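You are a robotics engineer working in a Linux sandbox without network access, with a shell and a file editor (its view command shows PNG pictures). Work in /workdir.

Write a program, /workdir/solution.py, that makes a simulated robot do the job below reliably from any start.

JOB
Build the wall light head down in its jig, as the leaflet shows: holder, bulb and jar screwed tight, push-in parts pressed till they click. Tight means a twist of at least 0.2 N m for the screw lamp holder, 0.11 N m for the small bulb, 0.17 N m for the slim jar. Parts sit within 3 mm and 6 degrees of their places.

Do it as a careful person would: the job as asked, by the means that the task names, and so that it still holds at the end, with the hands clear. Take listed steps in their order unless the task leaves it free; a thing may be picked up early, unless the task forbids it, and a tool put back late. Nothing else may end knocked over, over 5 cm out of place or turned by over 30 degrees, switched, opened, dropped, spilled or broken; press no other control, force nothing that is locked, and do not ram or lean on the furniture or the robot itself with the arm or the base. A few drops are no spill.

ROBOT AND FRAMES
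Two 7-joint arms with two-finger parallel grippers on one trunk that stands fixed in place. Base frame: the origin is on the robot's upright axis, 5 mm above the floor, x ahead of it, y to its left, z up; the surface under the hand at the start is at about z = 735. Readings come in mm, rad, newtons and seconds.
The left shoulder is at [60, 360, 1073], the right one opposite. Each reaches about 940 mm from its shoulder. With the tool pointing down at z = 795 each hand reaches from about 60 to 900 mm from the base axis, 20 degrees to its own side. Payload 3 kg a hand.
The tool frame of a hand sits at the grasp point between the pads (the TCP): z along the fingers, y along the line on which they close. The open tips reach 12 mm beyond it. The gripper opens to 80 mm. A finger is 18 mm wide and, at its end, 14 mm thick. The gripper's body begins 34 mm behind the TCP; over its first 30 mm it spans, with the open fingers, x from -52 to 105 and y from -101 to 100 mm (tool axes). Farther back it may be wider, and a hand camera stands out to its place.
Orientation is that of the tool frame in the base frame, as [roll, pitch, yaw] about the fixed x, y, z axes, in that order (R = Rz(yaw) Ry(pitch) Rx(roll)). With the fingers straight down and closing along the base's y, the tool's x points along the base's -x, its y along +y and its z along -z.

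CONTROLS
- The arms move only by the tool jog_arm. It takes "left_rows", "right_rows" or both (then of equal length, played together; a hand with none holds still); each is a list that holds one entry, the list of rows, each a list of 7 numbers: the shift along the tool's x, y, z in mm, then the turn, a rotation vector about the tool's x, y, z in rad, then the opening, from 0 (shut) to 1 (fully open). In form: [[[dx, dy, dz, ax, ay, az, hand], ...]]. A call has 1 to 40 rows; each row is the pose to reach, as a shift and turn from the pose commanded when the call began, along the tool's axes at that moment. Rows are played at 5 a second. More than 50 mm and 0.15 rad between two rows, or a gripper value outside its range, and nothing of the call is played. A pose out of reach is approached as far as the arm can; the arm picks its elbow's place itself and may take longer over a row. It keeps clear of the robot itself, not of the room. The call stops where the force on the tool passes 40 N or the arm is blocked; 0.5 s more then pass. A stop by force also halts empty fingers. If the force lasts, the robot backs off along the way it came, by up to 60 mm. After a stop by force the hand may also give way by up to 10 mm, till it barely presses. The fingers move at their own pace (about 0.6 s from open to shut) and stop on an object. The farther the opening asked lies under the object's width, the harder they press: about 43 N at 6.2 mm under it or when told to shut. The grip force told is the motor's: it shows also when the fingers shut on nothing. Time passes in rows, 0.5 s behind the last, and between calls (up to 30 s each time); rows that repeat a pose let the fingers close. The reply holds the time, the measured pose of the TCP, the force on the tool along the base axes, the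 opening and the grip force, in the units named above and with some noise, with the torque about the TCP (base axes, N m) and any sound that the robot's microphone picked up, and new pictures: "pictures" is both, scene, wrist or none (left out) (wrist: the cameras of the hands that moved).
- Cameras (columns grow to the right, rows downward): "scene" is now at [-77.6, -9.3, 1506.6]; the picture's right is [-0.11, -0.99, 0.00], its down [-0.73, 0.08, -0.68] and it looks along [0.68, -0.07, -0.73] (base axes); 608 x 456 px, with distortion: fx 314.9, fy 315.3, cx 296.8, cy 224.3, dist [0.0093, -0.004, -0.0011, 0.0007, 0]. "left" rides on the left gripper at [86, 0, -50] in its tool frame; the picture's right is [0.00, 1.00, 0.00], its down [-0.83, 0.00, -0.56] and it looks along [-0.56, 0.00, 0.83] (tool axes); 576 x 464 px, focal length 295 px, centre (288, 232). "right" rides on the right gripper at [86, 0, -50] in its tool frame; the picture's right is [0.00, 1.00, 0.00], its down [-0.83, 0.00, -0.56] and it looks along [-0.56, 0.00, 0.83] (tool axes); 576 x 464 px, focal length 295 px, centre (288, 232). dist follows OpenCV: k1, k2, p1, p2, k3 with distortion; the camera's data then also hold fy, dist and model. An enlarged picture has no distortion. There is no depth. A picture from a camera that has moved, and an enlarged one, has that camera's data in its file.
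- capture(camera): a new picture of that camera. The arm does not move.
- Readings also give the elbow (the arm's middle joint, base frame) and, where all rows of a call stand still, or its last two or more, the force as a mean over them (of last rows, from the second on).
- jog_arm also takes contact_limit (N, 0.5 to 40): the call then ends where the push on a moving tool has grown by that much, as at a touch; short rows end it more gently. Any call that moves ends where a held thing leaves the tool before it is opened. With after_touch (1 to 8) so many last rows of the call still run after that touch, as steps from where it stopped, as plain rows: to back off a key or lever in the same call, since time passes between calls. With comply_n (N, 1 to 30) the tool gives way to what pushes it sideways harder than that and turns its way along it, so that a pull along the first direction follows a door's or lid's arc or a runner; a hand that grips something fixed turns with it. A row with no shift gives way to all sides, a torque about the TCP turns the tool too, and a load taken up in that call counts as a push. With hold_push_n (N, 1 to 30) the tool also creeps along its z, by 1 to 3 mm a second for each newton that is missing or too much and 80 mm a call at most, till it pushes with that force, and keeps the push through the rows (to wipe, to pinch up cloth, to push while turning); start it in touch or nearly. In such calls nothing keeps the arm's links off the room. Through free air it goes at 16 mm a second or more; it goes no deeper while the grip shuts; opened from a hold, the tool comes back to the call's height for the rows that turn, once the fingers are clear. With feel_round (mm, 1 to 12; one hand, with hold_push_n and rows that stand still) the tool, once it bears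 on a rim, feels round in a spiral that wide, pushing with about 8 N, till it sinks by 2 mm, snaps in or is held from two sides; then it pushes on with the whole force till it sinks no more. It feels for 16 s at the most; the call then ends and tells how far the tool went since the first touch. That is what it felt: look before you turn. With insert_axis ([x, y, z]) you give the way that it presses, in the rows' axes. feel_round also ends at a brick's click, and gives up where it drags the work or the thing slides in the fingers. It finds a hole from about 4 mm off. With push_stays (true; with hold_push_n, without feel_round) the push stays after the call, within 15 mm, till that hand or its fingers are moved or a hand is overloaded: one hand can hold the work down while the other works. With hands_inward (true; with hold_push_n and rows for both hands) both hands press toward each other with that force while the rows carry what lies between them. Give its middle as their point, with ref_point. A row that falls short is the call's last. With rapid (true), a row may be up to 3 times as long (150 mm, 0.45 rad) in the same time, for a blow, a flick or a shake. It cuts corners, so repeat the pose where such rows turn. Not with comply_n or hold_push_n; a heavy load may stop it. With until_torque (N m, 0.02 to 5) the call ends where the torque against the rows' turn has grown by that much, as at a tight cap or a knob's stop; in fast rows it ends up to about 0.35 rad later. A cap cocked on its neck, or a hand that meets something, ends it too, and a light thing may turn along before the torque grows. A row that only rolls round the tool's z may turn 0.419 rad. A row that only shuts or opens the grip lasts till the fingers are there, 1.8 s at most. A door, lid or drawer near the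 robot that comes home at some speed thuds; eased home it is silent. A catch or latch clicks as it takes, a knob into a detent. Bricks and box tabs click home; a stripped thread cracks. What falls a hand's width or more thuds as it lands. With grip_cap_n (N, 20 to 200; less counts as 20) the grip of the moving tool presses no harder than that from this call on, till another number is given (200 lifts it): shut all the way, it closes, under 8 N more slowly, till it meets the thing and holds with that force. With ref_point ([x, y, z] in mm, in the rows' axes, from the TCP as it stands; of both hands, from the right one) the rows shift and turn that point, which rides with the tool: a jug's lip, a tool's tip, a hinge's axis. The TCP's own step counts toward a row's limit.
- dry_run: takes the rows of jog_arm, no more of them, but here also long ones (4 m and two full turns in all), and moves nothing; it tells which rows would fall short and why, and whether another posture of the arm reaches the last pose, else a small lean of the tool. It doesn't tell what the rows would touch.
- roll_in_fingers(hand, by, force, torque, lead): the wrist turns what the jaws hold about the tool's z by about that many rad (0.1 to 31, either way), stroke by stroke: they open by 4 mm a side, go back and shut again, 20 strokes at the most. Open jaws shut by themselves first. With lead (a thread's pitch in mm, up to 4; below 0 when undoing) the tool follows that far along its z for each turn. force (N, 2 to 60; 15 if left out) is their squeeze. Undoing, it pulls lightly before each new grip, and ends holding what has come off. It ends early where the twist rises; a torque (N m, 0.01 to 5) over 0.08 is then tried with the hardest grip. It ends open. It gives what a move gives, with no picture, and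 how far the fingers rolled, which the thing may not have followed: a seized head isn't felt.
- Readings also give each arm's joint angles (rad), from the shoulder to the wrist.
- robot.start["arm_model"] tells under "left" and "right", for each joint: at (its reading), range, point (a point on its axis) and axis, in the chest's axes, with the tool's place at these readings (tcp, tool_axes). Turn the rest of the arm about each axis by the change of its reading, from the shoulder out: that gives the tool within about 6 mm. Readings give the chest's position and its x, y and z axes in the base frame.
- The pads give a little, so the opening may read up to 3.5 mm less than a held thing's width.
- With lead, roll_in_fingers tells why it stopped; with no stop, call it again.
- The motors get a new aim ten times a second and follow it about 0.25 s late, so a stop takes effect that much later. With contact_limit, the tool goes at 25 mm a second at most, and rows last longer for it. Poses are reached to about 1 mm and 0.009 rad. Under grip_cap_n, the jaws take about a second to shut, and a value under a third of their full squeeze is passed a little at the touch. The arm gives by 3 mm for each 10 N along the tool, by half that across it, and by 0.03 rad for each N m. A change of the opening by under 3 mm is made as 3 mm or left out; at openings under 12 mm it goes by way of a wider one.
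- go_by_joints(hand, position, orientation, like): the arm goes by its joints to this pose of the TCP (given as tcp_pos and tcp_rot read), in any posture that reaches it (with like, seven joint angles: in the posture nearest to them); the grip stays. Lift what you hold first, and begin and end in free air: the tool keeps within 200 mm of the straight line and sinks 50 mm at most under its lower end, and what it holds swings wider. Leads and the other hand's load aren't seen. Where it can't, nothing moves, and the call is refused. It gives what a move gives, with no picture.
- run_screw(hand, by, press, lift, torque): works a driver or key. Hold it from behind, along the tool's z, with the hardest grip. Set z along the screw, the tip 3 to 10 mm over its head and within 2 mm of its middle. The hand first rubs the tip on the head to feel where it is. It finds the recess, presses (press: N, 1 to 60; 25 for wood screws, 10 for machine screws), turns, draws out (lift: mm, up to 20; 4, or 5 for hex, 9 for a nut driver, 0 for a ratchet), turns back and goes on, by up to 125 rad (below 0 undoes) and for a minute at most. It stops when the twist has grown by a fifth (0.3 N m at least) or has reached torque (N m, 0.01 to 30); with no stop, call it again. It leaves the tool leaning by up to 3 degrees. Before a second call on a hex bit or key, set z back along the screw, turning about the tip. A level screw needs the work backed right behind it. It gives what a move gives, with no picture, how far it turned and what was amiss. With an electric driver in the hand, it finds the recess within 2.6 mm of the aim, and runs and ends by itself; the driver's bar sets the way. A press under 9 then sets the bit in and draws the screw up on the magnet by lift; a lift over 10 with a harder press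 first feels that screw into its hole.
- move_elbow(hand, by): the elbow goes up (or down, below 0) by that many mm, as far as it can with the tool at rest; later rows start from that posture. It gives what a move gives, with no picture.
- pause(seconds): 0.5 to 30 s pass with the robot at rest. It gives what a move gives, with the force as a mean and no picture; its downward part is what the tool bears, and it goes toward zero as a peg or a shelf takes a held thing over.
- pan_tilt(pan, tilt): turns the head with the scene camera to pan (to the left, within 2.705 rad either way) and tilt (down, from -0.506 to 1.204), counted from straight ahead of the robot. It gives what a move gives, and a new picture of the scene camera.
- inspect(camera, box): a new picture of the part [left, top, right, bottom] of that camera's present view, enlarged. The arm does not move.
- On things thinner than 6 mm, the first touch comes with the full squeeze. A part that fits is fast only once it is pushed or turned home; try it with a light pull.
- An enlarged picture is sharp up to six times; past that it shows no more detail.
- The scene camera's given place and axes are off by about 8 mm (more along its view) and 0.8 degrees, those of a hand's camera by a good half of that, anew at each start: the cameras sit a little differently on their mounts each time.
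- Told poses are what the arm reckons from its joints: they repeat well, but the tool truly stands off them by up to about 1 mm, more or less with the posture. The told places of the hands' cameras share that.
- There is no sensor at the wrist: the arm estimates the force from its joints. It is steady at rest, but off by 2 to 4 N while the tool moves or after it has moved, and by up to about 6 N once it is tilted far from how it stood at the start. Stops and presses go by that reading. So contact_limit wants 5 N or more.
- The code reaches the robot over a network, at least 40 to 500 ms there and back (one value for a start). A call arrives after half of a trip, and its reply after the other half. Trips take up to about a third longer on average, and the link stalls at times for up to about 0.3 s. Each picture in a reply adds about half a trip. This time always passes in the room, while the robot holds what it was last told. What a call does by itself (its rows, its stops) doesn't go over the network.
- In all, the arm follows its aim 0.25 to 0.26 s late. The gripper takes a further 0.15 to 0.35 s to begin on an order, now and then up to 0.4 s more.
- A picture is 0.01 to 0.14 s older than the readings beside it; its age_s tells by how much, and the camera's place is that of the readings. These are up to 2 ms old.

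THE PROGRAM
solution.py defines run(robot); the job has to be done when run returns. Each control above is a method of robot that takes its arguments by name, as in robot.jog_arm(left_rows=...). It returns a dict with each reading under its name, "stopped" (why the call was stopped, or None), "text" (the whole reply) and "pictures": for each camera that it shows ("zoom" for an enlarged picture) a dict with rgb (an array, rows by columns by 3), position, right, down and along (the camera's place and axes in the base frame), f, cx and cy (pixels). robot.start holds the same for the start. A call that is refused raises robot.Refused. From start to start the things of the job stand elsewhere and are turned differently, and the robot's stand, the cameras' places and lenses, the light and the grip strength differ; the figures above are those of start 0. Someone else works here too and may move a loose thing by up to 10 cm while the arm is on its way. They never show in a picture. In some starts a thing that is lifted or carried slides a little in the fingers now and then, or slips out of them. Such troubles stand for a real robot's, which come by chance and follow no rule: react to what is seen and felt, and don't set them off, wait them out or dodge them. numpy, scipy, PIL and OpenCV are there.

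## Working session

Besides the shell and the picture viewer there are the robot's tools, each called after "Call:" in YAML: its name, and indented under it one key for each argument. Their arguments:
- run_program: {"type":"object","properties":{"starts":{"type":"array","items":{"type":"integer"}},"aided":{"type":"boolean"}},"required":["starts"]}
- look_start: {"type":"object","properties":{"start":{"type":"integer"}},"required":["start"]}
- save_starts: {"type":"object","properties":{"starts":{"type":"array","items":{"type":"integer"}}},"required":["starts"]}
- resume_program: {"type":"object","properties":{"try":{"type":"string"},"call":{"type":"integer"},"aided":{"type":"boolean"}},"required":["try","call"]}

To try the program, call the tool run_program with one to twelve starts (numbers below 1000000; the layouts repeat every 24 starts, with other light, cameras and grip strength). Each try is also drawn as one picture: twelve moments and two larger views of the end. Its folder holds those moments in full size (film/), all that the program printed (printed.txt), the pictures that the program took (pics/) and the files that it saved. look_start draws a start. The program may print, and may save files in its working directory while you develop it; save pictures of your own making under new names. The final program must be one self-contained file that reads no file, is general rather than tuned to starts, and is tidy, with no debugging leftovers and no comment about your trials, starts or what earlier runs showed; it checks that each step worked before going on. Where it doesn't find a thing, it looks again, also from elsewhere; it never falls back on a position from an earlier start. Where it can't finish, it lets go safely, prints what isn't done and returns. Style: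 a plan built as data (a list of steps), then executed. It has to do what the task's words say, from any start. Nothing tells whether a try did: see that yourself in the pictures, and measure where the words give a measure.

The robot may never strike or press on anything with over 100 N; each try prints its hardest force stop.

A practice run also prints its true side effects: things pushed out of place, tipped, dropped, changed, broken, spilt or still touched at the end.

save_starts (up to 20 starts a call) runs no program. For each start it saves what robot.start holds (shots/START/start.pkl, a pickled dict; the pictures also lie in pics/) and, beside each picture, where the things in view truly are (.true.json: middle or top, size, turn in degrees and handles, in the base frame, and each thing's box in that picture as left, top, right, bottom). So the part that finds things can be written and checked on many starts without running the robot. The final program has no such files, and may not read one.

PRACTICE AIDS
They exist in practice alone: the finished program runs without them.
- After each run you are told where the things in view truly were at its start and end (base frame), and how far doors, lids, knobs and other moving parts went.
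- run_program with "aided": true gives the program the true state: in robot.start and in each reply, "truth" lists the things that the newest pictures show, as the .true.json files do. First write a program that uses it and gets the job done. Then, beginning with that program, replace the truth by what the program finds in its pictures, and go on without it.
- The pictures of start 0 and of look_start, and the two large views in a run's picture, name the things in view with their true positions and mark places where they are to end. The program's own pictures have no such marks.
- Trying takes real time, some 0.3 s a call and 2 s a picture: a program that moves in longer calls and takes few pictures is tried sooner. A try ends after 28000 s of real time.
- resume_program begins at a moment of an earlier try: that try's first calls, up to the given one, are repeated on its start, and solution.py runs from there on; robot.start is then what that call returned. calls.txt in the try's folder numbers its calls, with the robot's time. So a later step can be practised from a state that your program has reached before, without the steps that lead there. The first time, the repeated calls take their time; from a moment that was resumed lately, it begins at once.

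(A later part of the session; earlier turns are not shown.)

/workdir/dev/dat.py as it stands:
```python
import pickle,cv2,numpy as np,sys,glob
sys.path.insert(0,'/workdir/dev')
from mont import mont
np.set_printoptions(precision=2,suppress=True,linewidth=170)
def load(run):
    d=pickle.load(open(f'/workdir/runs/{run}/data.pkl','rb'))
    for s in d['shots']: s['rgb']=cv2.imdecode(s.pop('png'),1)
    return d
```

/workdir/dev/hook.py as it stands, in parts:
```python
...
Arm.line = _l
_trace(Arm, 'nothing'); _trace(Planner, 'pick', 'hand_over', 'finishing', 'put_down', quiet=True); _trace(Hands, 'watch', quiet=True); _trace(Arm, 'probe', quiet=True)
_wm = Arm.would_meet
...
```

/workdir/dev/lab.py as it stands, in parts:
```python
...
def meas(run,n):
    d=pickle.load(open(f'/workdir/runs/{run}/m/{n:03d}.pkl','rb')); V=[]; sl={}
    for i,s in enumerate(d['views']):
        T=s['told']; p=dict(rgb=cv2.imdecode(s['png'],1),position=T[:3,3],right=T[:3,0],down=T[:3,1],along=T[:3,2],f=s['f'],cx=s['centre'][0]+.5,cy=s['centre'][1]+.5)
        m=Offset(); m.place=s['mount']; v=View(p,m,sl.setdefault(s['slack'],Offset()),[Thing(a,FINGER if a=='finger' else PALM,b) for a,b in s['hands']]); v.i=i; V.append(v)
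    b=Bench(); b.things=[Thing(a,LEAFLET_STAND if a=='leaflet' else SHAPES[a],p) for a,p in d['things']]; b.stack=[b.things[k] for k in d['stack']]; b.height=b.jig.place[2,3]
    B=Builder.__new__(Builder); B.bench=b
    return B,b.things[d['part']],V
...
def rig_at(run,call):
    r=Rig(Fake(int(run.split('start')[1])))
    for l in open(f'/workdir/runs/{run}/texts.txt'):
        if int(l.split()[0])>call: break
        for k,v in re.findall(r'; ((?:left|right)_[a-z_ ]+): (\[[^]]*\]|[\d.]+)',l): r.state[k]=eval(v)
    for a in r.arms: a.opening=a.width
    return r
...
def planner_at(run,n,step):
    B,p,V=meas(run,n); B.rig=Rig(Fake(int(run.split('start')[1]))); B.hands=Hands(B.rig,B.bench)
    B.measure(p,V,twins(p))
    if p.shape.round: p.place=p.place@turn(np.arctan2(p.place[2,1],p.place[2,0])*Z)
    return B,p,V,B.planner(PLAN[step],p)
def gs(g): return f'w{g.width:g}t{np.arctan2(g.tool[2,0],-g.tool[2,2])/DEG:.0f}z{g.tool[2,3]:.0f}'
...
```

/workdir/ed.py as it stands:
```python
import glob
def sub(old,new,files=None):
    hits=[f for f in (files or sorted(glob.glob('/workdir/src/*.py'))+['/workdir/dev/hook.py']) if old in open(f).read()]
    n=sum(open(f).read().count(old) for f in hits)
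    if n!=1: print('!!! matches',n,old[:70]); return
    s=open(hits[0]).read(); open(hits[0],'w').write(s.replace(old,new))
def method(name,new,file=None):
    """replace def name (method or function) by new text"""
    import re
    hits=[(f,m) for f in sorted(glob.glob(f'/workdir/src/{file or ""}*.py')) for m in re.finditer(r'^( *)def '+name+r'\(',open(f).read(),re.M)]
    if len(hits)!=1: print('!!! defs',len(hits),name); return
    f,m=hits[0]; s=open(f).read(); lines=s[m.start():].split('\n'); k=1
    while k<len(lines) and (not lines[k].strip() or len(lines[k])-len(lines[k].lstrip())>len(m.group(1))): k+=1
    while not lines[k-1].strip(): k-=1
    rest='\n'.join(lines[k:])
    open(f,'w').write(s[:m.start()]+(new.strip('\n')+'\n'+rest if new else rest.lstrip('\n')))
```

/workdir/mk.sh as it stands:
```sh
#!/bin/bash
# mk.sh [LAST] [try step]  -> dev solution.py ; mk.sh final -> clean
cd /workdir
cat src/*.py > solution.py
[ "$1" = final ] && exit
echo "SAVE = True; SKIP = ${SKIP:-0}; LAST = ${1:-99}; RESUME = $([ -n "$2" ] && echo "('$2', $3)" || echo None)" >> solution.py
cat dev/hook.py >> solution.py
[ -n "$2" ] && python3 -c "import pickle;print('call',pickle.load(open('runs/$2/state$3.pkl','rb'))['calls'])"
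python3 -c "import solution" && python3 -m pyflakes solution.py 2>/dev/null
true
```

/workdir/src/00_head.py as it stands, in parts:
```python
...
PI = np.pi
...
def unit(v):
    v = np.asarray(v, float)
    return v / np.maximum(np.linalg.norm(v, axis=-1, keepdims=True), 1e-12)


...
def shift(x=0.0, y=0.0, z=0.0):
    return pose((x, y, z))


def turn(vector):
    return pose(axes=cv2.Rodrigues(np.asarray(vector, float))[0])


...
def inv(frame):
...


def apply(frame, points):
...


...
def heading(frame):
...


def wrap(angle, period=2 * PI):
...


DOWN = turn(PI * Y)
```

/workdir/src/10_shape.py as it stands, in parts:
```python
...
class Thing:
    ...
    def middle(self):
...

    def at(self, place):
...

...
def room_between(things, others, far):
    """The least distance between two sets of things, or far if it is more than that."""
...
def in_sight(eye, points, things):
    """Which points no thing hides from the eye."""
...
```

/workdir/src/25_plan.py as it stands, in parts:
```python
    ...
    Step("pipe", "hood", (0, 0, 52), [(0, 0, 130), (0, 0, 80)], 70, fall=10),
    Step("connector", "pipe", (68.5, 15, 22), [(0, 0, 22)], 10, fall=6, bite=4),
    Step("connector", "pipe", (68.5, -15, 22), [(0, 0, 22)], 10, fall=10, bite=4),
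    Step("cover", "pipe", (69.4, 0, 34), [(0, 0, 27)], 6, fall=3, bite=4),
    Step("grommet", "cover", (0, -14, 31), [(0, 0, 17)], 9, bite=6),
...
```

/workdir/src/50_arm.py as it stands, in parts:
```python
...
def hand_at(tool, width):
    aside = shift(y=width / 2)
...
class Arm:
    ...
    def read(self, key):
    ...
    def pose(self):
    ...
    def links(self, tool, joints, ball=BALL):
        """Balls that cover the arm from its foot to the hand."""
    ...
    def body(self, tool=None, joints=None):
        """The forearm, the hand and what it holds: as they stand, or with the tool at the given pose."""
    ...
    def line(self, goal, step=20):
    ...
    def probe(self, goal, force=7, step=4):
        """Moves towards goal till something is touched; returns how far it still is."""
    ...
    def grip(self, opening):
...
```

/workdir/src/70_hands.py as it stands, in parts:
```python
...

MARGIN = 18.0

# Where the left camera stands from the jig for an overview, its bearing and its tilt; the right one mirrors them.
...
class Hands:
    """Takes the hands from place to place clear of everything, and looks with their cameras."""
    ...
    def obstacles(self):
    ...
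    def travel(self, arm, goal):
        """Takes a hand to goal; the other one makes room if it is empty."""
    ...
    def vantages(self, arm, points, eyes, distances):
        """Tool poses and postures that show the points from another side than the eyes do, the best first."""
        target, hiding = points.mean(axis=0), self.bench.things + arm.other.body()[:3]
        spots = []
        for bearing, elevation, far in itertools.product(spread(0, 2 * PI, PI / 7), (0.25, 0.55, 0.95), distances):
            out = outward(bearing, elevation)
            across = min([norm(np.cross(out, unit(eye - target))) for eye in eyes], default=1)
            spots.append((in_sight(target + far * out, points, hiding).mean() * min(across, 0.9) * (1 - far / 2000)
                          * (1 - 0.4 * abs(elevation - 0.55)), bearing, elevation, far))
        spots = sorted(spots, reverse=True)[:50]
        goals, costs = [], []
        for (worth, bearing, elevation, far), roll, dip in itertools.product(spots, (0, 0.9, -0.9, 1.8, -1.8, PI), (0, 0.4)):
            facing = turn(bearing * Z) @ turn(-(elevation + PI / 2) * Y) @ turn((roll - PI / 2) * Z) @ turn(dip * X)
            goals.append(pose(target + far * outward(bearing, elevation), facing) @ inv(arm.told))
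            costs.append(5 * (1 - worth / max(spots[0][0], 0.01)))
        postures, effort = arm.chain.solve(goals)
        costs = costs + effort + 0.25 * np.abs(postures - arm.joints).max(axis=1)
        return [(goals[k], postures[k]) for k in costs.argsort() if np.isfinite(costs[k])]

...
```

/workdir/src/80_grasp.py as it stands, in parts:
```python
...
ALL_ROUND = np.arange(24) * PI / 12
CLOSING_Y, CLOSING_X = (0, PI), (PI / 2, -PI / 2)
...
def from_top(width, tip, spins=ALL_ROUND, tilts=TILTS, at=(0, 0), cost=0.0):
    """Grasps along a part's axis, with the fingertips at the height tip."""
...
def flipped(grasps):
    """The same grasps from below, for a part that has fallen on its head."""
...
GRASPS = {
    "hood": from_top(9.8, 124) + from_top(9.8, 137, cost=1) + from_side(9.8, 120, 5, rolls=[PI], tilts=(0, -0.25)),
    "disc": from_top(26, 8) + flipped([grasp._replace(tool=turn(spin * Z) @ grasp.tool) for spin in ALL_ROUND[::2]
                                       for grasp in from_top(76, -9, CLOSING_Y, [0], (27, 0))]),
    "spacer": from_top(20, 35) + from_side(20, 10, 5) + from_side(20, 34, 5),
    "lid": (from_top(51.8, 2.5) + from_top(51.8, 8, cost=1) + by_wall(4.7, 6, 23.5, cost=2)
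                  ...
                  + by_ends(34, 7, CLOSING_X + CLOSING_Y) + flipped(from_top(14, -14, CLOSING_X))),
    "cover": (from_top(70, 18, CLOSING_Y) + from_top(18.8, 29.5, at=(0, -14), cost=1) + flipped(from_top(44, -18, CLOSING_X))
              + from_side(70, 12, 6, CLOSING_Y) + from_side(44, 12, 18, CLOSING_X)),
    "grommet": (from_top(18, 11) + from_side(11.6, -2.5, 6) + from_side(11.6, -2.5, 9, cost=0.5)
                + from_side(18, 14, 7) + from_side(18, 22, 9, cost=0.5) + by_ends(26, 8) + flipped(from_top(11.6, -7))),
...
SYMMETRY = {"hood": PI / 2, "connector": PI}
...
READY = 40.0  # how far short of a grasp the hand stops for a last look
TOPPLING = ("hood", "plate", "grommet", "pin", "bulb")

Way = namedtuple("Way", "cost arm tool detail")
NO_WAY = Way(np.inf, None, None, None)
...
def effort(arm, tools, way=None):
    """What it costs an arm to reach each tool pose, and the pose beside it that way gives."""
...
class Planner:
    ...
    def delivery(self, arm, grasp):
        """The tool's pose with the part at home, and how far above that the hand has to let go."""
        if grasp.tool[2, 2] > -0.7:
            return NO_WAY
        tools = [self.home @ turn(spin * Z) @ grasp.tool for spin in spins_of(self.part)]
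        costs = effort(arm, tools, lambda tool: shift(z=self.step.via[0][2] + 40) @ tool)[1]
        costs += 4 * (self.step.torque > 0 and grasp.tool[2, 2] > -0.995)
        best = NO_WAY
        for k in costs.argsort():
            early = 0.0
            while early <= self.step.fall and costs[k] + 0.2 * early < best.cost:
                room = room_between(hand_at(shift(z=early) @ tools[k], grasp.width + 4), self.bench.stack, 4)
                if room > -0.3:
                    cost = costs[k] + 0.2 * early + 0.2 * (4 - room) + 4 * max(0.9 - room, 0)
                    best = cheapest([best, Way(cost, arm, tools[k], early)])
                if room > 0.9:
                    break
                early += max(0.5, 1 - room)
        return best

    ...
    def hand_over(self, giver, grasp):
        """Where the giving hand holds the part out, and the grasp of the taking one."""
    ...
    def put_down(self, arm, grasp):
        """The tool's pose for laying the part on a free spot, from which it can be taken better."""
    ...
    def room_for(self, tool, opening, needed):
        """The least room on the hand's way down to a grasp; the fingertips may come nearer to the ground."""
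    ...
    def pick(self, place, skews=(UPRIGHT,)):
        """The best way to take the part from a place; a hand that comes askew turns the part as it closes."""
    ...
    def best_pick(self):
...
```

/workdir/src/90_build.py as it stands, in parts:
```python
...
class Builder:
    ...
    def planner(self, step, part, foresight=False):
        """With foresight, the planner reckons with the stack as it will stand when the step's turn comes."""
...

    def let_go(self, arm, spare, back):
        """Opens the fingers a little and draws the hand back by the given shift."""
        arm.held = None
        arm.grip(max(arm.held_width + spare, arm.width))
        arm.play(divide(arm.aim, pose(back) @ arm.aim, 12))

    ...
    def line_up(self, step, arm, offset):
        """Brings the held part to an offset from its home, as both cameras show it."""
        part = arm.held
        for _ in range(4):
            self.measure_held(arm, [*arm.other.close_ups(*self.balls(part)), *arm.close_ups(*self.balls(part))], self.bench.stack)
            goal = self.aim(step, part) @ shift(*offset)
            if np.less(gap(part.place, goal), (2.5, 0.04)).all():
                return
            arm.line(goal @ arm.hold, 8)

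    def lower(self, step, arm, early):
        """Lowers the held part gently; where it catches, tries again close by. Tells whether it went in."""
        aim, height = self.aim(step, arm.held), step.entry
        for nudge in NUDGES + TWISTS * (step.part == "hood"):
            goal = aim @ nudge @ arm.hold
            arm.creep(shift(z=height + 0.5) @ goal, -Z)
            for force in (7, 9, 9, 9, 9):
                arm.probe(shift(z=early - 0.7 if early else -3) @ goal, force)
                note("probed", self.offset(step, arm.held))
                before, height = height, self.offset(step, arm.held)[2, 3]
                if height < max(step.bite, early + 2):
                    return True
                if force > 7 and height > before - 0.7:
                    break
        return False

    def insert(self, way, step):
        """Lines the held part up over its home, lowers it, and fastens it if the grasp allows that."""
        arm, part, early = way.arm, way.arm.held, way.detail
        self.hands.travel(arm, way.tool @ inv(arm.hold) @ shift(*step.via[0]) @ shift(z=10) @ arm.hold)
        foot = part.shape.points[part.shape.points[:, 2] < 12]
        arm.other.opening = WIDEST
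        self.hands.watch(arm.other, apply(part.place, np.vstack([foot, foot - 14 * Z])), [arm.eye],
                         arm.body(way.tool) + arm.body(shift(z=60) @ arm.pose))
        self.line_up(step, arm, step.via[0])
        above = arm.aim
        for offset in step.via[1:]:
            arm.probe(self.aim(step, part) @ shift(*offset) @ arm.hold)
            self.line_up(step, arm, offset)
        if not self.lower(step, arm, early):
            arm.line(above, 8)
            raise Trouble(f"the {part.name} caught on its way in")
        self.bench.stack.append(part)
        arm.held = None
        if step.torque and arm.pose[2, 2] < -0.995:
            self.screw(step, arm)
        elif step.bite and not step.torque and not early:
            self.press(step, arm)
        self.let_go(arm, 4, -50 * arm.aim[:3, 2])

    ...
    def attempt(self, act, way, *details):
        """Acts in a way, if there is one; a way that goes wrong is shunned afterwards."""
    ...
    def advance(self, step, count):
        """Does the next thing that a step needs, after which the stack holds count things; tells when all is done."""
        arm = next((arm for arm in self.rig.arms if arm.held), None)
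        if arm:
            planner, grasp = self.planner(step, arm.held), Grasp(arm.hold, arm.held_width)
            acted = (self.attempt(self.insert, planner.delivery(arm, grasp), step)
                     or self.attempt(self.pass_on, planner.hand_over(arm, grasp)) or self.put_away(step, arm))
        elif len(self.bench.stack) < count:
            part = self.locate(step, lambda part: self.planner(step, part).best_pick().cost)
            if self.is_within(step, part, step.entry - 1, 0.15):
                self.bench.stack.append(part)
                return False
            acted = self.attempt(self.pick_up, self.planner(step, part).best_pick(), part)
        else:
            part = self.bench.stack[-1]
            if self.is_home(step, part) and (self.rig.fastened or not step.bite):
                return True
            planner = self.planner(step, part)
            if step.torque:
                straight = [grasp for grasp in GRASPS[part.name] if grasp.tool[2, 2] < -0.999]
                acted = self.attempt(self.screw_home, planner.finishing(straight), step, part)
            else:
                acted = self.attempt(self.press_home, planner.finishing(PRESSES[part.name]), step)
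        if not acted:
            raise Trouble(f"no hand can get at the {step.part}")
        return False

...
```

```bash
cd /workdir && cat > /tmp/q.py <<'E'
exec(open('/workdir/dev/lab.py').read())
r='021_start59'
B,p,V=meas(r,63); B.rig=rig_at(r,847); a=B.rig.right; hold=inv(p.place)@a.pose
for call in (848,850,851):
    B.rig=rig_at(r,call); a=B.rig.right; a.held=p; p.place=a.pose@inv(hold); H=Hands(B.rig,B.bench)
    print(call,[(t.name,b.name,round(room_between([b],[t],30))) for t in H.obstacles()+B.rig.left.body() for b in a.body() if room_between([b],[t],30)<30])
print(B.rig.left.pose[:3,3], B.rig.left.read('tcp_rot'), np.array([l.middle for l in B.rig.left.links(B.rig.left.pose,B.rig.left.joints)]).round())
E
python3 /tmp/q.py; ./rd 021_start59 left 775-777 848-855; ls runs/021_start59/film
```

```text
848 []
850 [('pipe', 'cover', 26)]
851 [('pipe', 'finger', 22), ('pipe', 'cover', 9), ('lid', 'cover', 28)]
[ 503.6  399.9 1043.1] [-3.14 -0.2   3.14] [[  60.  360.  873.]
 [  60.  360.  973.]
 [  60.  360. 1073.]
 [  71.  362. 1181.]
 [  81.  364. 1290.]
 [  91.  366. 1399.]
 [ 165.  372. 1372.]
 [ 238.  378. 1344.]
 [ 312.  383. 1317.]
 [ 385.  389. 1290.]
 [ 456.  439. 1264.]
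 [ 462.  349. 1263.]
 [ 552.  400. 1283.]]
775 1209.2 [792.4 -40.1 976.5] [2.398 0.147 0.408] F [2.2 -2.5 0.4] w 79.6 
848 1341.2 [504.2 399.8 1042.7] [-3.14 -0.199 3.138] F [0.2 0.1 -0.7] w 79.6 
850 1348.0 [504.0 399.9 1042.8] [-3.14 -0.199 3.138] F [-0.9 -0.3 -1.8] w 79.6 
851 1349.7 [503.6 399.9 1043.1] [-3.14 -0.199 3.138] F [-0.5 -0.6 -2.3] w 79.6 
855 1357.2 [504.1 399.7 1042.9] [-3.14 -0.199 3.138] F [-1.1 -0.4 -0.9] w 79.6 
00_0s.png
01_68s.png
02_194s.png
03_310s.png
04_593s.png
05_997s.png
06_1376s.png
07_1882s.png
08_2567s.png
09_3000s.png
10_3502s.png
11_3951s.png
```

```bash
cd /workdir && X=" res |probe ->|ELBOW|move_elbow|watch -> True|locate|study|advance|carry_out"; ./lg 021_start56 8 "$X" 170 | sed -n 1,75p; ./lg 021_start56 5 "$X" 230 | grep -m12 -E "roll|verify|screw"
```

```text
595 ===== step 8 connector t=948 cpu=342
595 pick -> (16.17 left <743.3 -13.6 772.0|-5.1 8.7 -53.1> (G(w20 t76 z19) 34.00 <0.0 0.0 0.0|0.0 0.0 0.0>))
595 pick -> (10.62 right <734.1 -4.8 768.0|16.2 8.4 123.8> (G(w20 t-58 z5) 29.52 <0.0 -1.3 0.1|-12.6 0.0 0.0>))
595 pick -> (15.91 right <525.0 -89.8 774.6|12.0 -0.7 91.5> (G(w20 t-76 z19) 34.00 <0.0 0.0 0.0|0.0 0.0 0.0>))
595 pick -> (8.81 right <525.0 -87.3 771.4|-2.4 -1.1 -101.4> (G(w20 t90 z16) 33.52 <0.0 0.0 0.0|0.0 0.0 12.6>))
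606 m050 connector 3 share 0.81 moved [0.3 1.1 1.3] 2.4deg truth err [0.4 0.5 0.7] tilt 89.9/90
606 pick -> (13.77 right <525.4 -89.1 775.9|14.2 -0.1 90.6> (G(w20 t-76 z19) 25.00 <0.0 0.0 0.0|0.0 0.0 0.0>))
606 pick -> (8.35 right <525.4 -86.5 772.7|-0.1 -0.2 -102.1> (G(w20 t90 z16) 38.52 <0.0 0.0 0.0|0.0 0.0 12.6>))
606 pick_up (8.35 right <525.4 -86.5 772.7|-0.1 -0.2 -102.1> (G(w20 t90 z16) 38.52 <0.0 0.0 0.0|0.0 0.0 12.6>)) connector
606 take right connector G(w20 t90 z16) 38.52 <0.0 0.0 0.0|0.0 0.0 12.6>
610 m051 connector 1 share 0.82 moved [ 0.7 -1.6 0.2] 0.9deg truth err [ 1.1 -1.2 0.9] tilt 89.0/90
612 # jog_arm right {'contact_limit': 7} touch F [ 0. -0.5 -1.1] w 38.00
613 TROUBLE take the fingers did not close on the connector as they should
613 pick -> (16.17 left <743.3 -13.6 772.0|-5.1 8.7 -53.1> (G(w20 t76 z19) 34.00 <0.0 0.0 0.0|0.0 0.0 0.0>))
613 pick -> (10.62 right <734.1 -4.8 768.0|16.2 8.4 123.8> (G(w20 t-58 z5) 29.52 <0.0 -1.3 0.1|-12.6 0.0 0.0>))
613 pick -> (11.34 right <526.1 -90.6 776.1|13.3 -0.3 90.3> (G(w20 t-76 z19) 34.00 <0.0 0.0 0.0|0.0 0.0 0.0>))
613 pick -> (8.00 right <524.7 -78.0 776.1|-0.9 -13.0 90.2> (G(w20 t-90 z6) 38.52 <0.0 -1.3 0.1|-12.6 0.0 0.0>))
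622 m052 connector 3 share 0.81 moved [-0.6 1.8 -0.4] 0.9deg truth err [0.5 0.6 0.6] tilt 89.9/90
622 pick -> (14.23 right <525.4 -89.0 775.7|14.2 -0.1 90.6> (G(w20 t-76 z19) 25.00 <0.0 0.0 0.0|0.0 0.0 0.0>))
622 pick -> (8.18 right <524.0 -76.4 775.9|-0.0 -12.9 90.6> (G(w20 t-90 z6) 38.52 <0.0 -1.3 0.1|-12.6 0.0 0.0>))
622 pick_up (8.18 right <524.0 -76.4 775.9|-0.0 -12.9 90.6> (G(w20 t-90 z6) 38.52 <0.0 -1.3 0.1|-12.6 0.0 0.0>)) connector
622 take right connector G(w20 t-90 z6) 38.52 <0.0 -1.3 0.1|-12.6 0.0 0.0>
625 m053 connector 1 share 0.81 moved [ 0.3 1.1 -0.2] 0.6deg truth err [0.7 1.7 0.4] tilt 90.4/90
628 grip right 0 -> 19.20 38.50
629 hand_over -> (2.84 right <660.1 -120.0 928.5|54.4 19.8 -121.9> G(w20 t-16 z41))
629 pass_on (2.84 right <660.1 -120.0 928.5|54.4 19.8 -121.9> G(w20 t-16 z41))
636 m054 connector 2 share 0.77 moved [ 1. -0.6 1.5] 0.5deg truth err [ 0.3 -0.2 0. ] tilt 44.9/45
636 take left connector G(w20 t-16 z41) 32
639 m055 connector 3 share 0.78 moved [-0.1 1.2 -0.3] 0.2deg truth err [ 0.2 1. -0.3] tilt 44.8/45
644 grip left 0 -> 18.70 37.60
644 let_go right 8 [ 17.3 -47.9 31.8]
645 grip right 28 -> 28.20 0.10
646 insert (0.26 left <712.6 164.9 880.5|-15.5 -5.7 109.5> 0.00) connector
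651 line_up connector left (0 0 22)
655 m056 connector 4 share 0.82 moved [ 0.7 1.3 -0. ] 0.1deg truth err [0.3 1.2 0.2] tilt 0.1/0
660 m057 connector 4 share 0.78 moved [-0.1 -0.2 0.1] 0.2deg truth err [0.1 0.6 0.3] tilt 0.3/0
660 lower connector left 0.00
663 # jog_arm left {'contact_limit': 7} touch F [-1.6 -0.7 2.7] w 18.70
663 probed <-0.3 -0.1 1.6|-0.1 0.1 0.1>
663 press connector left
664 # jog_arm left {'contact_limit': 15} touch F [-1.6 -0.6 3.9] w 18.70
665 # jog_arm left {'contact_limit': 24} touch {'heard': 'snap'} F [-1.2 -0.9 2.7] w 18.90
665 let_go left 4 [-5.2 13.2 47.9]
666 grip left 24 -> 23.80 0.00
667 is_home connector connector
675 m058 connector 4 share 0.73 moved [ 0.2 -0.7 0.3] 2.1deg truth err [0.6 0.5 0.1] tilt 2.3/0
675 verify 0.73 <-0.9 0.0 0.4|-0.3 2.0 -0.1>
675 ===== step 9 connector t=1069 cpu=369
686 m059 connector 3 share 0.73 moved [ 2.3 -0.5 -1. ] 5.2deg truth err [ 0.6 -0.7 -0.1] tilt 78.6/78
686 pick -> (inf None None None)
686 pick -> (13.64 right <744.7 -15.0 771.1|3.3 0.3 131.9> (G(w20 t-76 z19) 38.52 <0.0 -1.3 0.1|-12.6 0.0 0.0>))
686 pick_up (13.64 right <744.7 -15.0 771.1|3.3 0.3 131.9> (G(w20 t-76 z19) 38.52 <0.0 -1.3 0.1|-12.6 0.0 0.0>)) connector
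686 take right connector G(w20 t-76 z19) 38.52 <0.0 -1.3 0.1|-12.6 0.0 0.0>
690 m060 connector 1 share 0.77 moved [-0.7 1.3 0.4] 0.8deg truth err [-0.2 0.6 0.3] tilt 79.3/78
693 # jog_arm right {} STOP stopped in row 1 (right hand): the force on the tool passed its limit at 40 N (the readings are from after the stop); the commanded pose is no
693 grip right 0 -> 19.40 37.90
694 hand_over -> (4.88 right <660.0 -120.0 928.7|47.2 22.1 -116.0> G(w20 t-16 z41))
694 pass_on (4.88 right <660.0 -120.0 928.7|47.2 22.1 -116.0> G(w20 t-16 z41))
702 m061 connector 2 share 0.78 moved [ 1.1 -2.4 0.5] 11.6deg truth err [0.5 1. 0.1] tilt 33.8/34
702 hand_over -> (inf None None None)
702 put_away connector right
702 pick -> (6.20 right <728.2 -90.5 771.7|0.0 -0.0 180.0> (G(w20 t-90 z6) 34.00 <0.0 0.0 0.0|0.0 0.0 0.0>))
702 pick -> (6.17 right <733.7 -100.0 771.7|0.0 -0.0 -120.0> (G(w20 t-90 z6) 34.00 <0.0 0.0 0.0|0.0 0.0 0.0>))
702 pick -> (6.20 right <744.7 -100.0 771.7|0.0 0.0 -60.0> (G(w20 t-90 z6) 34.00 <0.0 0.0 0.0|0.0 0.0 0.0>))
702 pick -> (6.26 right <750.2 -90.5 771.7|0.0 0.0 -0.0> (G(w20 t-90 z6) 34.00 <0.0 0.0 0.0|0.0 0.0 0.0>))
702 pick -> (6.93 right <739.7 -89.6 771.7|-0.0 0.0 -120.0> (G(w20 t90 z16) 34.00 <0.0 0.0 0.0|0.0 0.0 0.0>))
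702 pick -> (6.28 right <733.7 -81.0 771.7|-0.0 -0.0 120.0> (G(w20 t-90 z6) 34.00 <0.0 0.0 0.0|0.0 0.0 0.0>))
702 pick -> (6.20 right <759.5 -120.6 771.7|0.0 -0.0 180.0> (G(w20 t-90 z6) 34.00 <0.0 0.0 0.0|0.0 0.0 0.0>))
702 pick -> (6.18 right <765.0 -130.1 771.7|0.0 -0.0 -120.0> (G(w20 t-90 z6) 34.00 <0.0 0.0 0.0|0.0 0.0 0.0>))
702 pick -> (6.21 right <776.0 -130.1 771.7|0.0 0.0 -60.0> (G(w20 t-90 z6) 34.00 <0.0 0.0 0.0|0.0 0.0 0.0>))
702 pick -> (6.28 right <781.5 -120.6 771.7|0.0 0.0 -0.0> (G(w20 t-90 z6) 34.00 <0.0 0.0 0.0|0.0 0.0 0.0>))
702 pick -> (6.94 right <771.0 -119.8 771.7|-0.0 0.0 -120.0> (G(w20 t90 z16) 34.00 <0.0 0.0 0.0|0.0 0.0 0.0>))
702 pick -> (6.28 right <765.0 -111.1 771.7|-0.0 -0.0 120.0> (G(w20 t-90 z6) 34.00 <0.0 0.0 0.0|0.0 0.0 0.0>))
702 pick -> (8.55 right <739.6 -179.1 774.9|-12.4 7.2 -120.0> (G(w20 t-76 z19) 34.00 <0.0 0.0 0.0|0.0 0.0 0.0>))
702 put_down -> (6.28 right <736.8 -87.5 773.0|-21.5 -14.6 -60.9> None)
469 verify 0.87 <-0.0 0.1 6.3|0.2 0.0 0.0>
469 screw_home (0.03 left <749.3 104.5 942.9|0.1 0.1 117.3> G(w27 t-0 z31)) holder holder
477 screw holder left
478 # roll_in_fingers left {'hand': 'left', 'by': 30, 'force': 20, 'torque': 0.27, 'lead': 1.5} {'fingers rolled': 18.675, 'strokes': 7} F [-1.5 0. 0.9] w 42.50
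479 # roll_in_fingers left {'hand': 'left', 'by': 30, 'force': 20, 'torque': 0.27, 'lead': 1.5} {'fingers rolled': 15.533, 'strokes': 6} F [-1.1 0.7 1. ] w 41.30
480 # roll_in_fingers left {'hand': 'left', 'by': 30, 'force': 20, 'torque': 0.27, 'lead': 1.5} STOP the twist at the wrist rose to the torque asked for {'fingers rolled': 4.136, 'strokes': 4} F [ 1.3 -0.4 0.9] w 41.30
490 verify 0.86 <-1.1 -0.8 0.8|-0.6 0.9 0.0>
538 verify 0.85 <0.4 -0.3 0.1|0.1 -0.9 0.0>
595 verify 0.81 <0.0 0.4 -0.0|0.1 0.1 -0.1>
675 verify 0.73 <-0.9 0.0 0.4|-0.3 2.0 -0.1>
771 verify 0.70 <-0.2 -0.1 1.4|-0.0 0.9 -0.4>
786 verify 0.68 <-0.5 -0.0 0.2|-0.1 1.0 -0.4>
```

```bash
cd /workdir && X=" res |probe ->|ELBOW|move_elbow|locate|advance|carry_out|pick ->|let_go|grip |take |pass_on"; ./lg 021_start52 8 "$X" 150 | sed -n 1,90p | uniq -f1 -w 22 -c | sed 's/^ *1 //' ; ./lg 021_start52 16 "$X" 150 | head -50
```

```text
581 ===== step 8 connector t=834 cpu=280
581 study connector
585 WOULD MEET right <182.8 -196.7 744.8|15.5 68.4 167.1>
586 WOULD MEET right <201.2 -200.9 779.2|10.4 46.0 167.1>
588 watch -> True
590 WOULD MEET right <182.8 -196.7 744.8|15.5 68.4 167.1>
591 WOULD MEET right <201.2 -200.9 779.2|10.4 46.0 167.1>
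592 WOULD MEET right <182.7 -253.7 744.8|-15.7 68.3 -167.1>
593 WOULD MEET right <200.2 -158.0 777.2|-61.6 -59.2 -134.6>
594 WOULD MEET right <88.4 -175.2 769.5|15.5 68.4 167.1>
595 WOULD MEET right <106.7 -179.4 804.0|10.4 46.0 167.1>
596 WOULD MEET right <201.0 -244.8 783.1|58.4 64.6 -133.1>
597 WOULD MEET right <212.5 -203.5 810.5|14.3 62.8 167.1>
598 WOULD MEET right <215.6 -199.5 813.9|-77.2 -30.7 -153.8>
600 watch -> True
602 WOULD MEET right <182.8 -196.7 744.8|15.5 68.4 167.1>
603 WOULD MEET right <201.2 -200.9 779.2|10.4 46.0 167.1>
604 WOULD MEET right <182.7 -253.7 744.8|-15.7 68.3 -167.1>
605 WOULD MEET right <200.2 -158.0 777.2|-61.6 -59.2 -134.6>
606 WOULD MEET right <88.4 -175.2 769.5|15.5 68.4 167.1>
607 WOULD MEET right <106.7 -179.4 804.0|10.4 46.0 167.1>
608 WOULD MEET right <201.0 -244.8 783.1|58.4 64.6 -133.1>
609 WOULD MEET right <212.5 -203.5 810.5|14.3 62.8 167.1>
610 WOULD MEET right <215.6 -199.5 813.9|-77.2 -30.7 -153.8>
611 WOULD MEET right <212.4 -246.9 810.5|-14.4 62.8 -167.1>
612 WOULD MEET right <88.3 -275.2 769.5|-15.7 68.3 -167.1>
613 WOULD MEET right <185.1 -197.2 783.1|19.3 85.1 167.2>
613 watch -> False
613 m044 connector 2 share 0.77 moved [1.4 0.7 0.2] 1.0deg truth err [0.6 0.4 0.5] tilt 89.7/90
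613 pick_up (5.43 left <298.6 -225.0 763.4|-0.4 -0.4 2.3> (G(w20 t90 z6) 34.00 <0.0 0.0 0.0|0.0 0.0 0.0>)) connector
621 m045 connector 1 share 0.82 moved [ 0.5 -0.5 0.6] 0.5deg truth err [ 1.1 -0.2 1. ] tilt 89.2/90
628 hand_over -> (3.08 left <582.6 240.0 849.8|-53.4 0.0 -90.0> G(w20 t-16 z41))
635 watch -> True
636 m046 connector 2 share 0.80 moved [-0.4 -2.2 -2.8] 4.2deg truth err [ 0.5 0.3 -0.7] tilt 40.8/41
636 hand_over -> (3.09 left <582.6 240.0 849.8|-55.5 -0.0 -89.0> G(w20 t-16 z41))
641 watch -> True
642 m047 connector 2 share 0.79 moved [-0.3 -0.2 -0.1] 0.2deg truth err [-0.6 -0.6 -0.5] tilt 38.9/39
645 m048 connector 3 share 0.78 moved [-0.7 -0.6 -0.5] 0.3deg truth err [-0.3 -1.2 -0. ] tilt 39.1/39
650 insert (0.60 right <501.0 -126.4 872.8|8.4 -14.1 -148.8> 0.00) connector
656 watch -> True
656 line_up connector right (0 0 22)
660 m049 connector 4 share 0.75 moved [-0. -0.8 -1.2] 2.8deg truth err [-0.8 -0.8 -0.3] tilt 3.0/0
665 m050 connector 4 share 0.82 moved [ 0.3 -0.3 -0.1] 1.9deg truth err [-1.5 -0.5 0.5] tilt 1.4/2
665 lower connector right 0.00
669 # jog_arm right {'contact_limit': 7} touch F [-2.2 -0.8 2.5] w 18.70
669 probed <0.2 0.2 1.4|-0.1 -0.1 -0.1>
669 press connector right
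      2 670 # jog_arm right {'contact_limit': 15} touch F [-1. -1.5 3.1] w 18.70
673 is_home connector connector
      2 675 watch -> True
681 m051 connector 4 share 0.65 moved [1. 1.1 0.2] 0.5deg truth err [0.3 0.6 0.4] tilt 0.8/0
681 verify 0.65 <-0.3 -0.1 0.2|-0.2 0.4 -0.2>
681 ===== step 9 connector t=949 cpu=301
681 study connector
      2 686 watch -> True
691 WOULD MEET right <191.6 -301.5 805.5|-14.4 62.8 -167.1>
693 watch -> True
694 m052 connector 3 share 0.80 moved [0.6 1. 0.1] 0.2deg truth err [0.3 0.7 0.3] tilt 90.3/90
694 pick_up (9.74 left <283.5 -279.5 761.0|0.6 -16.0 -86.7> (G(w20 t-90 z16) 33.52 <0.0 -1.3 0.1|-12.6 0.0 0.0>)) connector
      2 699 WOULD MEET left <272.5 -279.9 799.5|0.6 -16.0 -86.7>
700 study connector
      3 702 watch -> True
709 m053 connector 3 share 0.80 moved [ 0.3 -0.1 0.2] 0.1deg truth err [0.6 0.5 0.5] tilt 90.3/90
709 pick_up (10.46 left <283.8 -279.7 761.2|0.7 -16.0 93.3> (G(w20 t90 z16) 33.52 <0.0 1.3 0.1|12.6 0.0 0.0>)) connector
718 m054 connector 1 share 0.85 moved [-0.5 1. 0.7] 1.1deg truth err [0.1 1.5 1.2] tilt 89.2/90
723 hand_over -> (5.19 left <582.4 240.0 850.2|-53.2 0.0 -89.6> G(w20 t-16 z41))
730 watch -> True
731 m055 connector 2 share 0.73 moved [-0.9 -0.6 -0.8] 0.2deg truth err [-0.1 -0.7 0.5] tilt 36.6/37
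731 hand_over -> (5.21 left <582.4 240.0 850.2|-53.0 0.0 -83.9> G(w20 t-16 z41))
736 watch -> True
737 m056 connector 2 share 0.75 moved [ 0.5 -0.5 -0.4] 0.9deg truth err [ 0.4 -1.4 -0. ] tilt 38.0/38
740 m057 connector 3 share 0.79 moved [-1. 0. -0.5] 0.1deg truth err [-0.6 -1.4 -0.5] tilt 38.0/38
747 insert (2.79 right <484.6 -100.3 872.7|8.9 -13.8 -149.1> 8.33) connector
753 watch -> True
753 line_up connector right (0 0 22)
757 m058 connector 4 share 0.74 moved [-0.6 -0.9 -1.4] 2.5deg truth err [-0.7 -1.1 -0.2] tilt 2.3/2
762 m059 connector 4 share 0.63 moved [ 0.1 -0.2 -0.3] 0.4deg truth err [-1.1 -1.2 0.6] tilt 0.8/1
762 lower connector right 8.33
767 probed <-0.2 0.4 8.0|0.1 -0.1 0.0>
769 is_home connector connector
      2 771 watch -> True
777 m060 connector 4 share 0.63 moved [0.8 0.6 1.6] 1.0deg truth err [ 0. -0.1 0.7] tilt 0.6/0
777 verify 0.63 <-0.2 -0.2 1.4|0.1 -1.0 -0.9>
1376 ===== step 16 collar t=1991 cpu=456
1376 study collar
1381 watch -> True
1385 watch -> True
1388 watch -> True
1389 m112 collar 3 share 0.83 moved [-0.4 3.2 1. ] 0.1deg truth err [-0.9 0.4 0.4] tilt 0.1/0
1389 pick_up (5.37 left <429.1 -277.6 774.6|-0.0 -0.1 74.5> (G(w60 t-0 z24) 74.00 <0.0 0.0 0.0|0.0 0.0 0.0>)) collar
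1396 m113 collar 1 share 0.80 moved [ 0.6 0. -0.2] 0.0deg truth err [-0.2 0.4 0.2] tilt 0.1/0
1403 insert (4.97 left <552.4 -76.8 937.3|-0.0 0.1 76.6> 21.68) collar
1405 # DROP jog_arm stopped in row 11 (left hand): the held thing left the tool; the commanded pose is now the measured one 7.60 79.90
1405 TROUBLE insert the collar slipped out of the left hand
1405 look_round collar collar
1440 find collar 0.71 <493.9 -230.1 773.9|0.5 0.1 -7.7>
1440 study collar
1442 watch -> True
1445 watch -> True
1449 watch -> True
1450 m114 collar 3 share 0.78 moved [0.8 0.6 0.6] 0.4deg truth err [0.7 0.6 0.2] tilt 179.9/180
1450 pick_up (10.74 right <531.1 -229.9 772.5|0.1 -0.0 -90.8> (G(w21.3 t180 z2) 35.30 <0.0 0.0 0.0|0.0 0.0 0.0>)) collar
1453 m115 collar 1 share 0.75 moved [-0.8 -0.5 -0.4] 0.3deg truth err [-0.1 0.1 -0.2] tilt 179.6/180
1458 hand_over -> (7.63 right <582.0 240.0 1079.1|90.0 -0.1 179.9> G(w60 t-0 z24))
1465 watch -> True
1466 m116 collar 2 share 0.80 moved [-0. 0. -0.6] 0.1deg truth err [0.4 0.6 0.4] tilt 89.8/90
1469 hand_over -> (7.63 right <582.0 240.0 1079.1|89.9 -0.0 179.9> G(w60 t-0 z24))
1475 watch -> True
1476 m117 collar 2 share 0.79 moved [-0.2 0.5 0.4] 0.3deg truth err [0.1 0.5 0.3] tilt 89.9/90
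1479 hand_over -> (7.49 right <582.0 -240.0 999.1|78.9 -43.3 151.2> G(w60 t-0 z24))
1486 watch -> True
1487 m118 collar 2 share 0.81 moved [-0.1 0.4 -0.3] 0.3deg truth err [-0.6 0.8 0.4] tilt 90.0/90
1495 m119 collar 3 share 0.83 moved [ 0.7 -0.4 -0.5] 0.0deg truth err [ 0.1 0.5 -0.1] tilt 89.9/90
1503 insert (5.06 left <551.8 -77.2 936.9|-0.0 -0.1 31.7> 22.09) collar
1509 watch -> True
1509 line_up collar left (0 0 86)
1513 m120 collar 4 share 0.83 moved [0.1 0.8 0.1] 0.1deg truth err [ 1. -0.2 0.7] tilt 0.2/0
1518 m121 collar 4 share 0.80 moved [-0. -0.3 0.3] 0.1deg truth err [ 0.9 -0.6 0.2] tilt 0.2/0
1518 lower collar left 22.09
1522 probed <-0.4 -0.3 21.6|0.1 -0.2 0.0>
1524 is_home collar collar
1527 watch -> True
1531 watch -> True
1533 m122 collar 4 share 0.46 moved [ 0.3 -1. 1.8] 2.4deg truth err [ 1.4 -1.3 0. ] tilt 2.6/0
1533 verify 0.46 <-0.3 -0.7 2.3|2.3 -1.0 0.0>
1533 finishing -> (0.95 right <547.5 -68.8 937.0|-62.0 -38.6 -57.8> G(w65 t76 z22))
1533 press_home (0.95 right <547.5 -68.8 937.0|-62.0 -38.6 -57.8> G(w65 t76 z22)) collar
1540 # jog_arm right {'contact_limit': 7} touch {'heard': 'snap'} F [ 0.1 -4.1 0.4] w 65.20
1540 press collar right
1541 is_home collar collar
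1544 watch -> True
1550 watch -> True
1552 m123 collar 4 share 0.64 moved [-0. 0.8 1.2] 0.2deg truth err [ 0.6 0.5 -0. ] tilt 0.2/0
```

```bash
cd /workdir && cat > /tmp/e.py <<'E'
import sys; sys.path.insert(0,'/workdir')
from ed import *
method('aim','''
    def aim(self, step, part, offset=(0, 0, 0)):
        """The pose at home, or at an offset from there, that is nearest to how the part is turned now."""
        home = self.home(step) @ shift(*offset)
        spin = heading(inv(home) @ part.place)
        return home @ turn((spin if part.shape.round else spin - wrap(spin, SYMMETRY.get(part.name, 2 * PI))) * Z)
''','90')
sub('goal = self.aim(step, part) @ shift(*offset)','goal = self.aim(step, part, offset)')
sub('arm.probe(self.aim(step, part) @ shift(*offset) @ arm.hold)','arm.probe(self.aim(step, part, offset) @ arm.hold)')
sub('self.hands.travel(arm, way.tool @ inv(arm.hold) @ shift(*step.via[0]) @ shift(z=10) @ arm.hold)',
    'self.hands.travel(arm, pose(self.home(step)[:3, :3] @ step.via[0] + 10 * Z) @ way.tool)')
sub('''        aim, height = self.aim(step, arm.held), step.entry
''','''        aim, height = self.aim(step, arm.held), step.entry
        deep_enough = max(step.bite, 2, early + min((step.entry - early) / 8, 2))
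''')
sub('if height < max(step.bite, early + 2):','if height < deep_enough:')
sub('(68.5, 15, 22), [(0, 0, 22)]','(68.5, 15, 22), [(5, 0, 22)]')
sub('(68.5, -15, 22), [(0, 0, 22)]','(68.5, -15, 22), [(5, 0, 22)]')
sub('(69.4, 0, 34), [(0, 0, 27)]','(69.4, 0, 34), [(16, 0, 33), (0, 0, 27)]')
sub('''                room = room_between(hand_at(shift(z=early) @ tools[k], grasp.width + 4), self.bench.stack, 4)
                if room > -0.3:
                    cost = costs[k] + 0.2 * early + 0.2 * (4 - room) + 4 * max(0.9 - room, 0)
''','''                hand = hand_at(shift(z=early) @ tools[k], grasp.width + 4)
                room = room_between(hand, self.bench.stack, 4)
                if room > -0.3:
                    cost = (costs[k] + 0.2 * early + 0.2 * (4 - room) + 4 * max(0.9 - room, 0)
                            + 0.4 * (6 - room_between(hand[2:], self.bench.stack, 6)))
''')
sub('''    "cover": (from_top(70, 18, CLOSING_Y) + from_top(18.8, 29.5, at=(0, -14), cost=1) + flipped(from_top(44, -18, CLOSING_X))
''','''    "cover": (from_top(70, 18, CLOSING_Y) + from_top(18.8, 29.5, at=(0, -14), cost=1)
              + flipped(from_top(44, -18, CLOSING_X) + from_top(70, -18, CLOSING_Y))
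''')
sub('''            spots.append((in_sight(target + far * out, points, hiding).mean() * min(across, 0.9) * (1 - far / 2000)
                          * (1 - 0.4 * abs(elevation - 0.55)), bearing, elevation, far))
''','''            if (target + far * out)[0] > TRUNK_CLEARANCE:
                spots.append((in_sight(target + far * out, points, hiding).mean() * min(across, 0.9) * (1 - far / 2000)
                              * (1 - 0.4 * abs(elevation - 0.55)), bearing, elevation, far))
''')
sub('MARGIN = 18.0\n','MARGIN, TRUNK_CLEARANCE = 18.0, 200.0\n')
E
python3 /tmp/e.py; SKIP=1 ./mk.sh; cat dev/p2.py; cat > /tmp/q.py <<'E'
exec(open('/workdir/dev/lab.py').read())
B,p,V,P=planner_at('021_start59',65,10)
w=P.best_pick(); print(w.cost, w.arm and (w.arm.name, gs(w.detail[0])))
if w.arm: h=P.hand_over(w.arm,w.detail[0]); print(h.cost,h.arm and gs(h.detail), P.put_down(w.arm,w.detail[0]).cost)
for g in GRASPS['cover']:
    t=p.place@g.tool
    if t[2,2]<-0.75: print(gs(g),round(t[2,2],2),[effort(a,[t])[1].round(1) for a in B.rig.arms],round(P.room_for(t,g.width+5,-5),1),end=' | ')
B,p,V,P=planner_at('021_start65',54,9)
w=P.best_pick(); print(w.cost, w.arm.name, gs(w.detail[0])); h=P.hand_over(w.arm,w.detail[0]); print(h.cost,h.arm and gs(h.detail))
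for a in B.rig.arms: print([(gs(g),round(P.delivery(a,g).cost,1)) for g in GRASPS['connector'][16:24]])
E
python3 /tmp/q.py
```

```text
# chains of grasps for every way in which a part may have fallen
__name__='x'; exec(open('/workdir/dev/p1.py').read())
for name in sys.argv[1:]:
    G=GRASPS[name]; t=Thing(name,SHAPES[name],pose())
    bad=sorted({gs(g) for g in G[::3] if room_between(hand_at(g.tool,g.width+8),[t],1)<0.5}); 
    rig,b=world(15); st=[s for s in PLAN if s.part==name][0]
    for s in PLAN[:PLAN.index(st)]:
        p=[t for t in b.named(s.part) if t not in b.stack][0]; p.place=b.named(s.host)[0].place@shift(*s.at); b.stack.append(p)
    part=b.named(name)[0]; b.things=[t for t in b.things if t in b.stack or t is part or t.name=='leaflet']
    P=Planner(Hands(rig,b),part,b.named(st.host)[0].place@shift(*st.at),st); t0=time.time(); out=[]; A=tumbled(part.shape)
    if name=='hood': A=[A[0],A[5],A[13],A[15]]
    for a in A:
        s=f'{np.arccos(np.clip(a[2,2],-1,1))/DEG:.0f}/{np.arctan2(-a[2,1],-a[2,0])/DEG:.0f}:'
        for yaw in (0.3,2.3):
            part.place=shift(540,250,b.height)@turn(yaw*Z)@resting(part.shape,a)
            if part.shape.round: part.place=part.place@turn(np.arctan2(part.place[2,1],part.place[2,0])*Z)
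            w=P.pick(part.place)
            if np.isinf(w.cost): s+=' NONE'; continue
            g=w.detail[0]
            if np.isfinite(P.delivery(w.arm,g).cost): s+=f' D{w.cost:.0f}'; continue
            h=P.hand_over(w.arm,g); s+=f' {w.cost:.0f}H{h.cost:.0f}'
        out.append(s)
    print(name,len(G),'bad',bad,' | '.join(out),int(time.time()-t0),'s',flush=True)
26.95254990181303 ('right', 'w70t-156z3')
inf None 100.06231652355952
w44t180z6 -0.96 [array([inf]), array([inf])] -32.9 | w44t-172z5 -0.99 [array([inf]), array([inf])] -30.3 | w44t172z5 -0.91 [array([inf]), array([inf])] -34.8 | w44t-164z4 -1.0 [array([inf]), array([inf])] -28.1 | w44t164z4 -0.84 [array([inf]), array([inf])] -37.2 | w44t-156z3 -0.99 [array([inf]), array([inf])] -26.4 | w44t156z3 -0.76 [array([inf]), array([inf])] -36.7 | w44t-148z3 -0.96 [array([inf]), array([inf])] -26.3 | w44t180z6 -0.96 [array([inf]), array([inf])] -32.9 | w44t-172z5 -0.91 [array([inf]), array([inf])] -34.8 | w44t172z5 -0.99 [array([inf]), array([inf])] -30.3 | w44t-164z4 -0.84 [array([inf]), array([inf])] -37.0 | w44t164z4 -1.0 [array([inf]), array([inf])] -28.1 | w44t-156z3 -0.76 [array([inf]), array([inf])] -40.0 | w44t156z3 -0.99 [array([inf]), array([inf])] -26.4 | w70t180z6 -0.96 [array([inf]), array([inf])] -2.1 | w70t-172z5 -0.95 [array([inf]), array([inf])] 3.4 | w70t172z5 -0.95 [array([inf]), array([0.2])] -6.0 | w70t-164z4 -0.92 [array([inf]), array([inf])] -4.1 | w70t164z4 -0.92 [array([inf]), array([0.1])] -9.0 | w70t-156z3 -0.87 [array([inf]), array([inf])] -11.9 | w70t156z3 -0.88 [array([inf]), array([0.1])] -9.9 | w70t-148z3 -0.81 [array([inf]), array([inf])] -33.0 | w70t180z6 -0.96 [array([inf]), array([inf])] -36.7 | w70t-172z5 -0.95 [array([inf]), array([0.8])] -23.3 | w70t172z5 -0.95 [array([inf]),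 array([inf])] -47.6 | w70t-164z4 -0.92 [array([inf]), array([0.7])] -8.8 | w70t164z4 -0.92 [array([inf]), array([inf])] -57.2 | w70t-156z3 -0.88 [array([inf]), array([0.6])] -9.9 | w70t156z3 -0.87 [array([inf]), array([inf])] -65.2 | w70t-148z3 -0.81 [array([inf]), array([0.6])] -5.1 | 9.012686514032032 right w20t-76z19
4.662841439931179 w20t-16z41
[('w20t-0z38', np.float64(4.3)), ('w20t8z40', inf), ('w20t-8z40', np.float64(2.5)), ('w20t16z41', np.float64(3.7)), ('w20t-16z41', np.float64(2.3)), ('w20t24z41', np.float64(3.1)), ('w20t-24z41', np.float64(2.9)), ('w20t32z41', np.float64(4.5))]
[('w20t-0z38', np.float64(4.5)), ('w20t8z40', inf), ('w20t-8z40', np.float64(2.6)), ('w20t16z41', np.float64(3.6)), ('w20t-16z41', np.float64(2.4)), ('w20t24z41', np.float64(2.4)), ('w20t-24z41', np.float64(2.4)), ('w20t32z41', np.float64(2.4))]
```

```bash
cd /workdir && cat >> src/80_grasp.py <<'E'

    def shove(self):
        """Where shut fingers come down beside a part that cannot be grasped, and the shift that brings it into the open."""
        part, ways = self.part, []
        points = apply(part.place, part.shape.points) - part.middle
        for out in (outward(bearing, 0) for bearing in ALL_ROUND[::2]):
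            track = [part.at(pose(far * out + 5 * Z) @ part.place) for far in np.linspace(15, SHOVE, 4)]
            if room_between(track, self.obstacles, 1) > 0:
                behind = part.middle + ((points @ out).min() - 22) * out + (points[:, 2].min() + 18) * Z
                tools = np.array([pose(behind) @ turn(spin * Z) @ turn(tilt * Y) @ DOWN
                                  for spin in ALL_ROUND[::2] for tilt in (0, 0.35, -0.35)])
                afterwards = min(self.pick(pose(SHOVE * out) @ part.place).cost, 100 + 5 * out[0])
                for arm in self.rig.arms:
                    costs = np.maximum(effort(arm, tools)[1], effort(arm, pose(SHOVE * out) @ tools)[1])
                    ways += [Way(cost + afterwards, arm, tool, (SHOVE + 8) * out) for cost, tool in zip(costs, tools)]
        return next((way for way in sorted(ways, key=lambda way: way.cost) if np.isfinite(way.cost)
                     and all(self.room_for(pose(share * way.detail) @ way.tool, 0, 3) > 3 for share in (0, 0.5, 1))), NO_WAY)
E
cat > /tmp/e.py <<'E'
import sys; sys.path.insert(0,'/workdir')
from ed import *
sub('''TOPPLING = ''','''SHOVE = 60.0  # how far a part is pushed to get at it
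TOPPLING = ''')
sub('''            acted = self.attempt(self.pick_up, self.planner(step, part).best_pick(), part)
        else:''','''            planner = self.planner(step, part)
            acted = (self.attempt(self.pick_up, planner.best_pick(), part)
                     or self.attempt(self.push_aside, planner.shove(), part))
        else:''')
sub('''    def let_go(self''','''    def push_aside(self, way, part):
        arm = way.arm
        arm.grip(0)
        self.hands.travel(arm, way.tool @ shift(z=-READY))
        if arm.probe(way.tool) < 4:
            short = arm.probe(pose(way.detail) @ way.tool, force=10)
            part.place = pose(max(SHOVE - short, 0) * unit(way.detail)) @ part.place
        arm.line(pose(-4 * unit(way.detail)) @ arm.aim @ shift(z=-READY), 9)

    def let_go(self''')
E
python3 /tmp/e.py; sed -i "s/'finishing', 'put_down', quiet/'finishing', 'put_down', 'shove', quiet/" dev/hook.py; SKIP=1 ./mk.sh 10; cat > /tmp/q.py <<'E'
exec(open('/workdir/dev/lab.py').read())
for a in (('021_start59',65,10),('020_start50',97,14),('021_start65',62,9)):
    B,p,V,P=planner_at(*a); t=time.time(); w=P.shove(); print(p.middle.round(),w.cost,w.arm and (w.arm.name,w.tool[:3,3].round(),w.tool[:3,2].round(1),w.detail.round()),time.time()-t)
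r='021_start59'; B,p,V=meas(r,65); d=pickle.load(open(f'runs/{r}/state10.pkl','rb'))
d.update(calls=895,things=[(t.name,t.place) for t in B.bench.things],stack=[B.bench.things.index(t) for t in B.bench.stack],openings=[80,80]); pickle.dump(d,open(f'runs/{r}/state10.pkl','wb'))
E
python3 /tmp/q.py
```

```text
[ 851. -207.  749.] inf None 4.011251449584961
[510.  -8. 760.] inf None 8.89620590209961
[659. 154. 853.] inf None 0.047362327575683594
```

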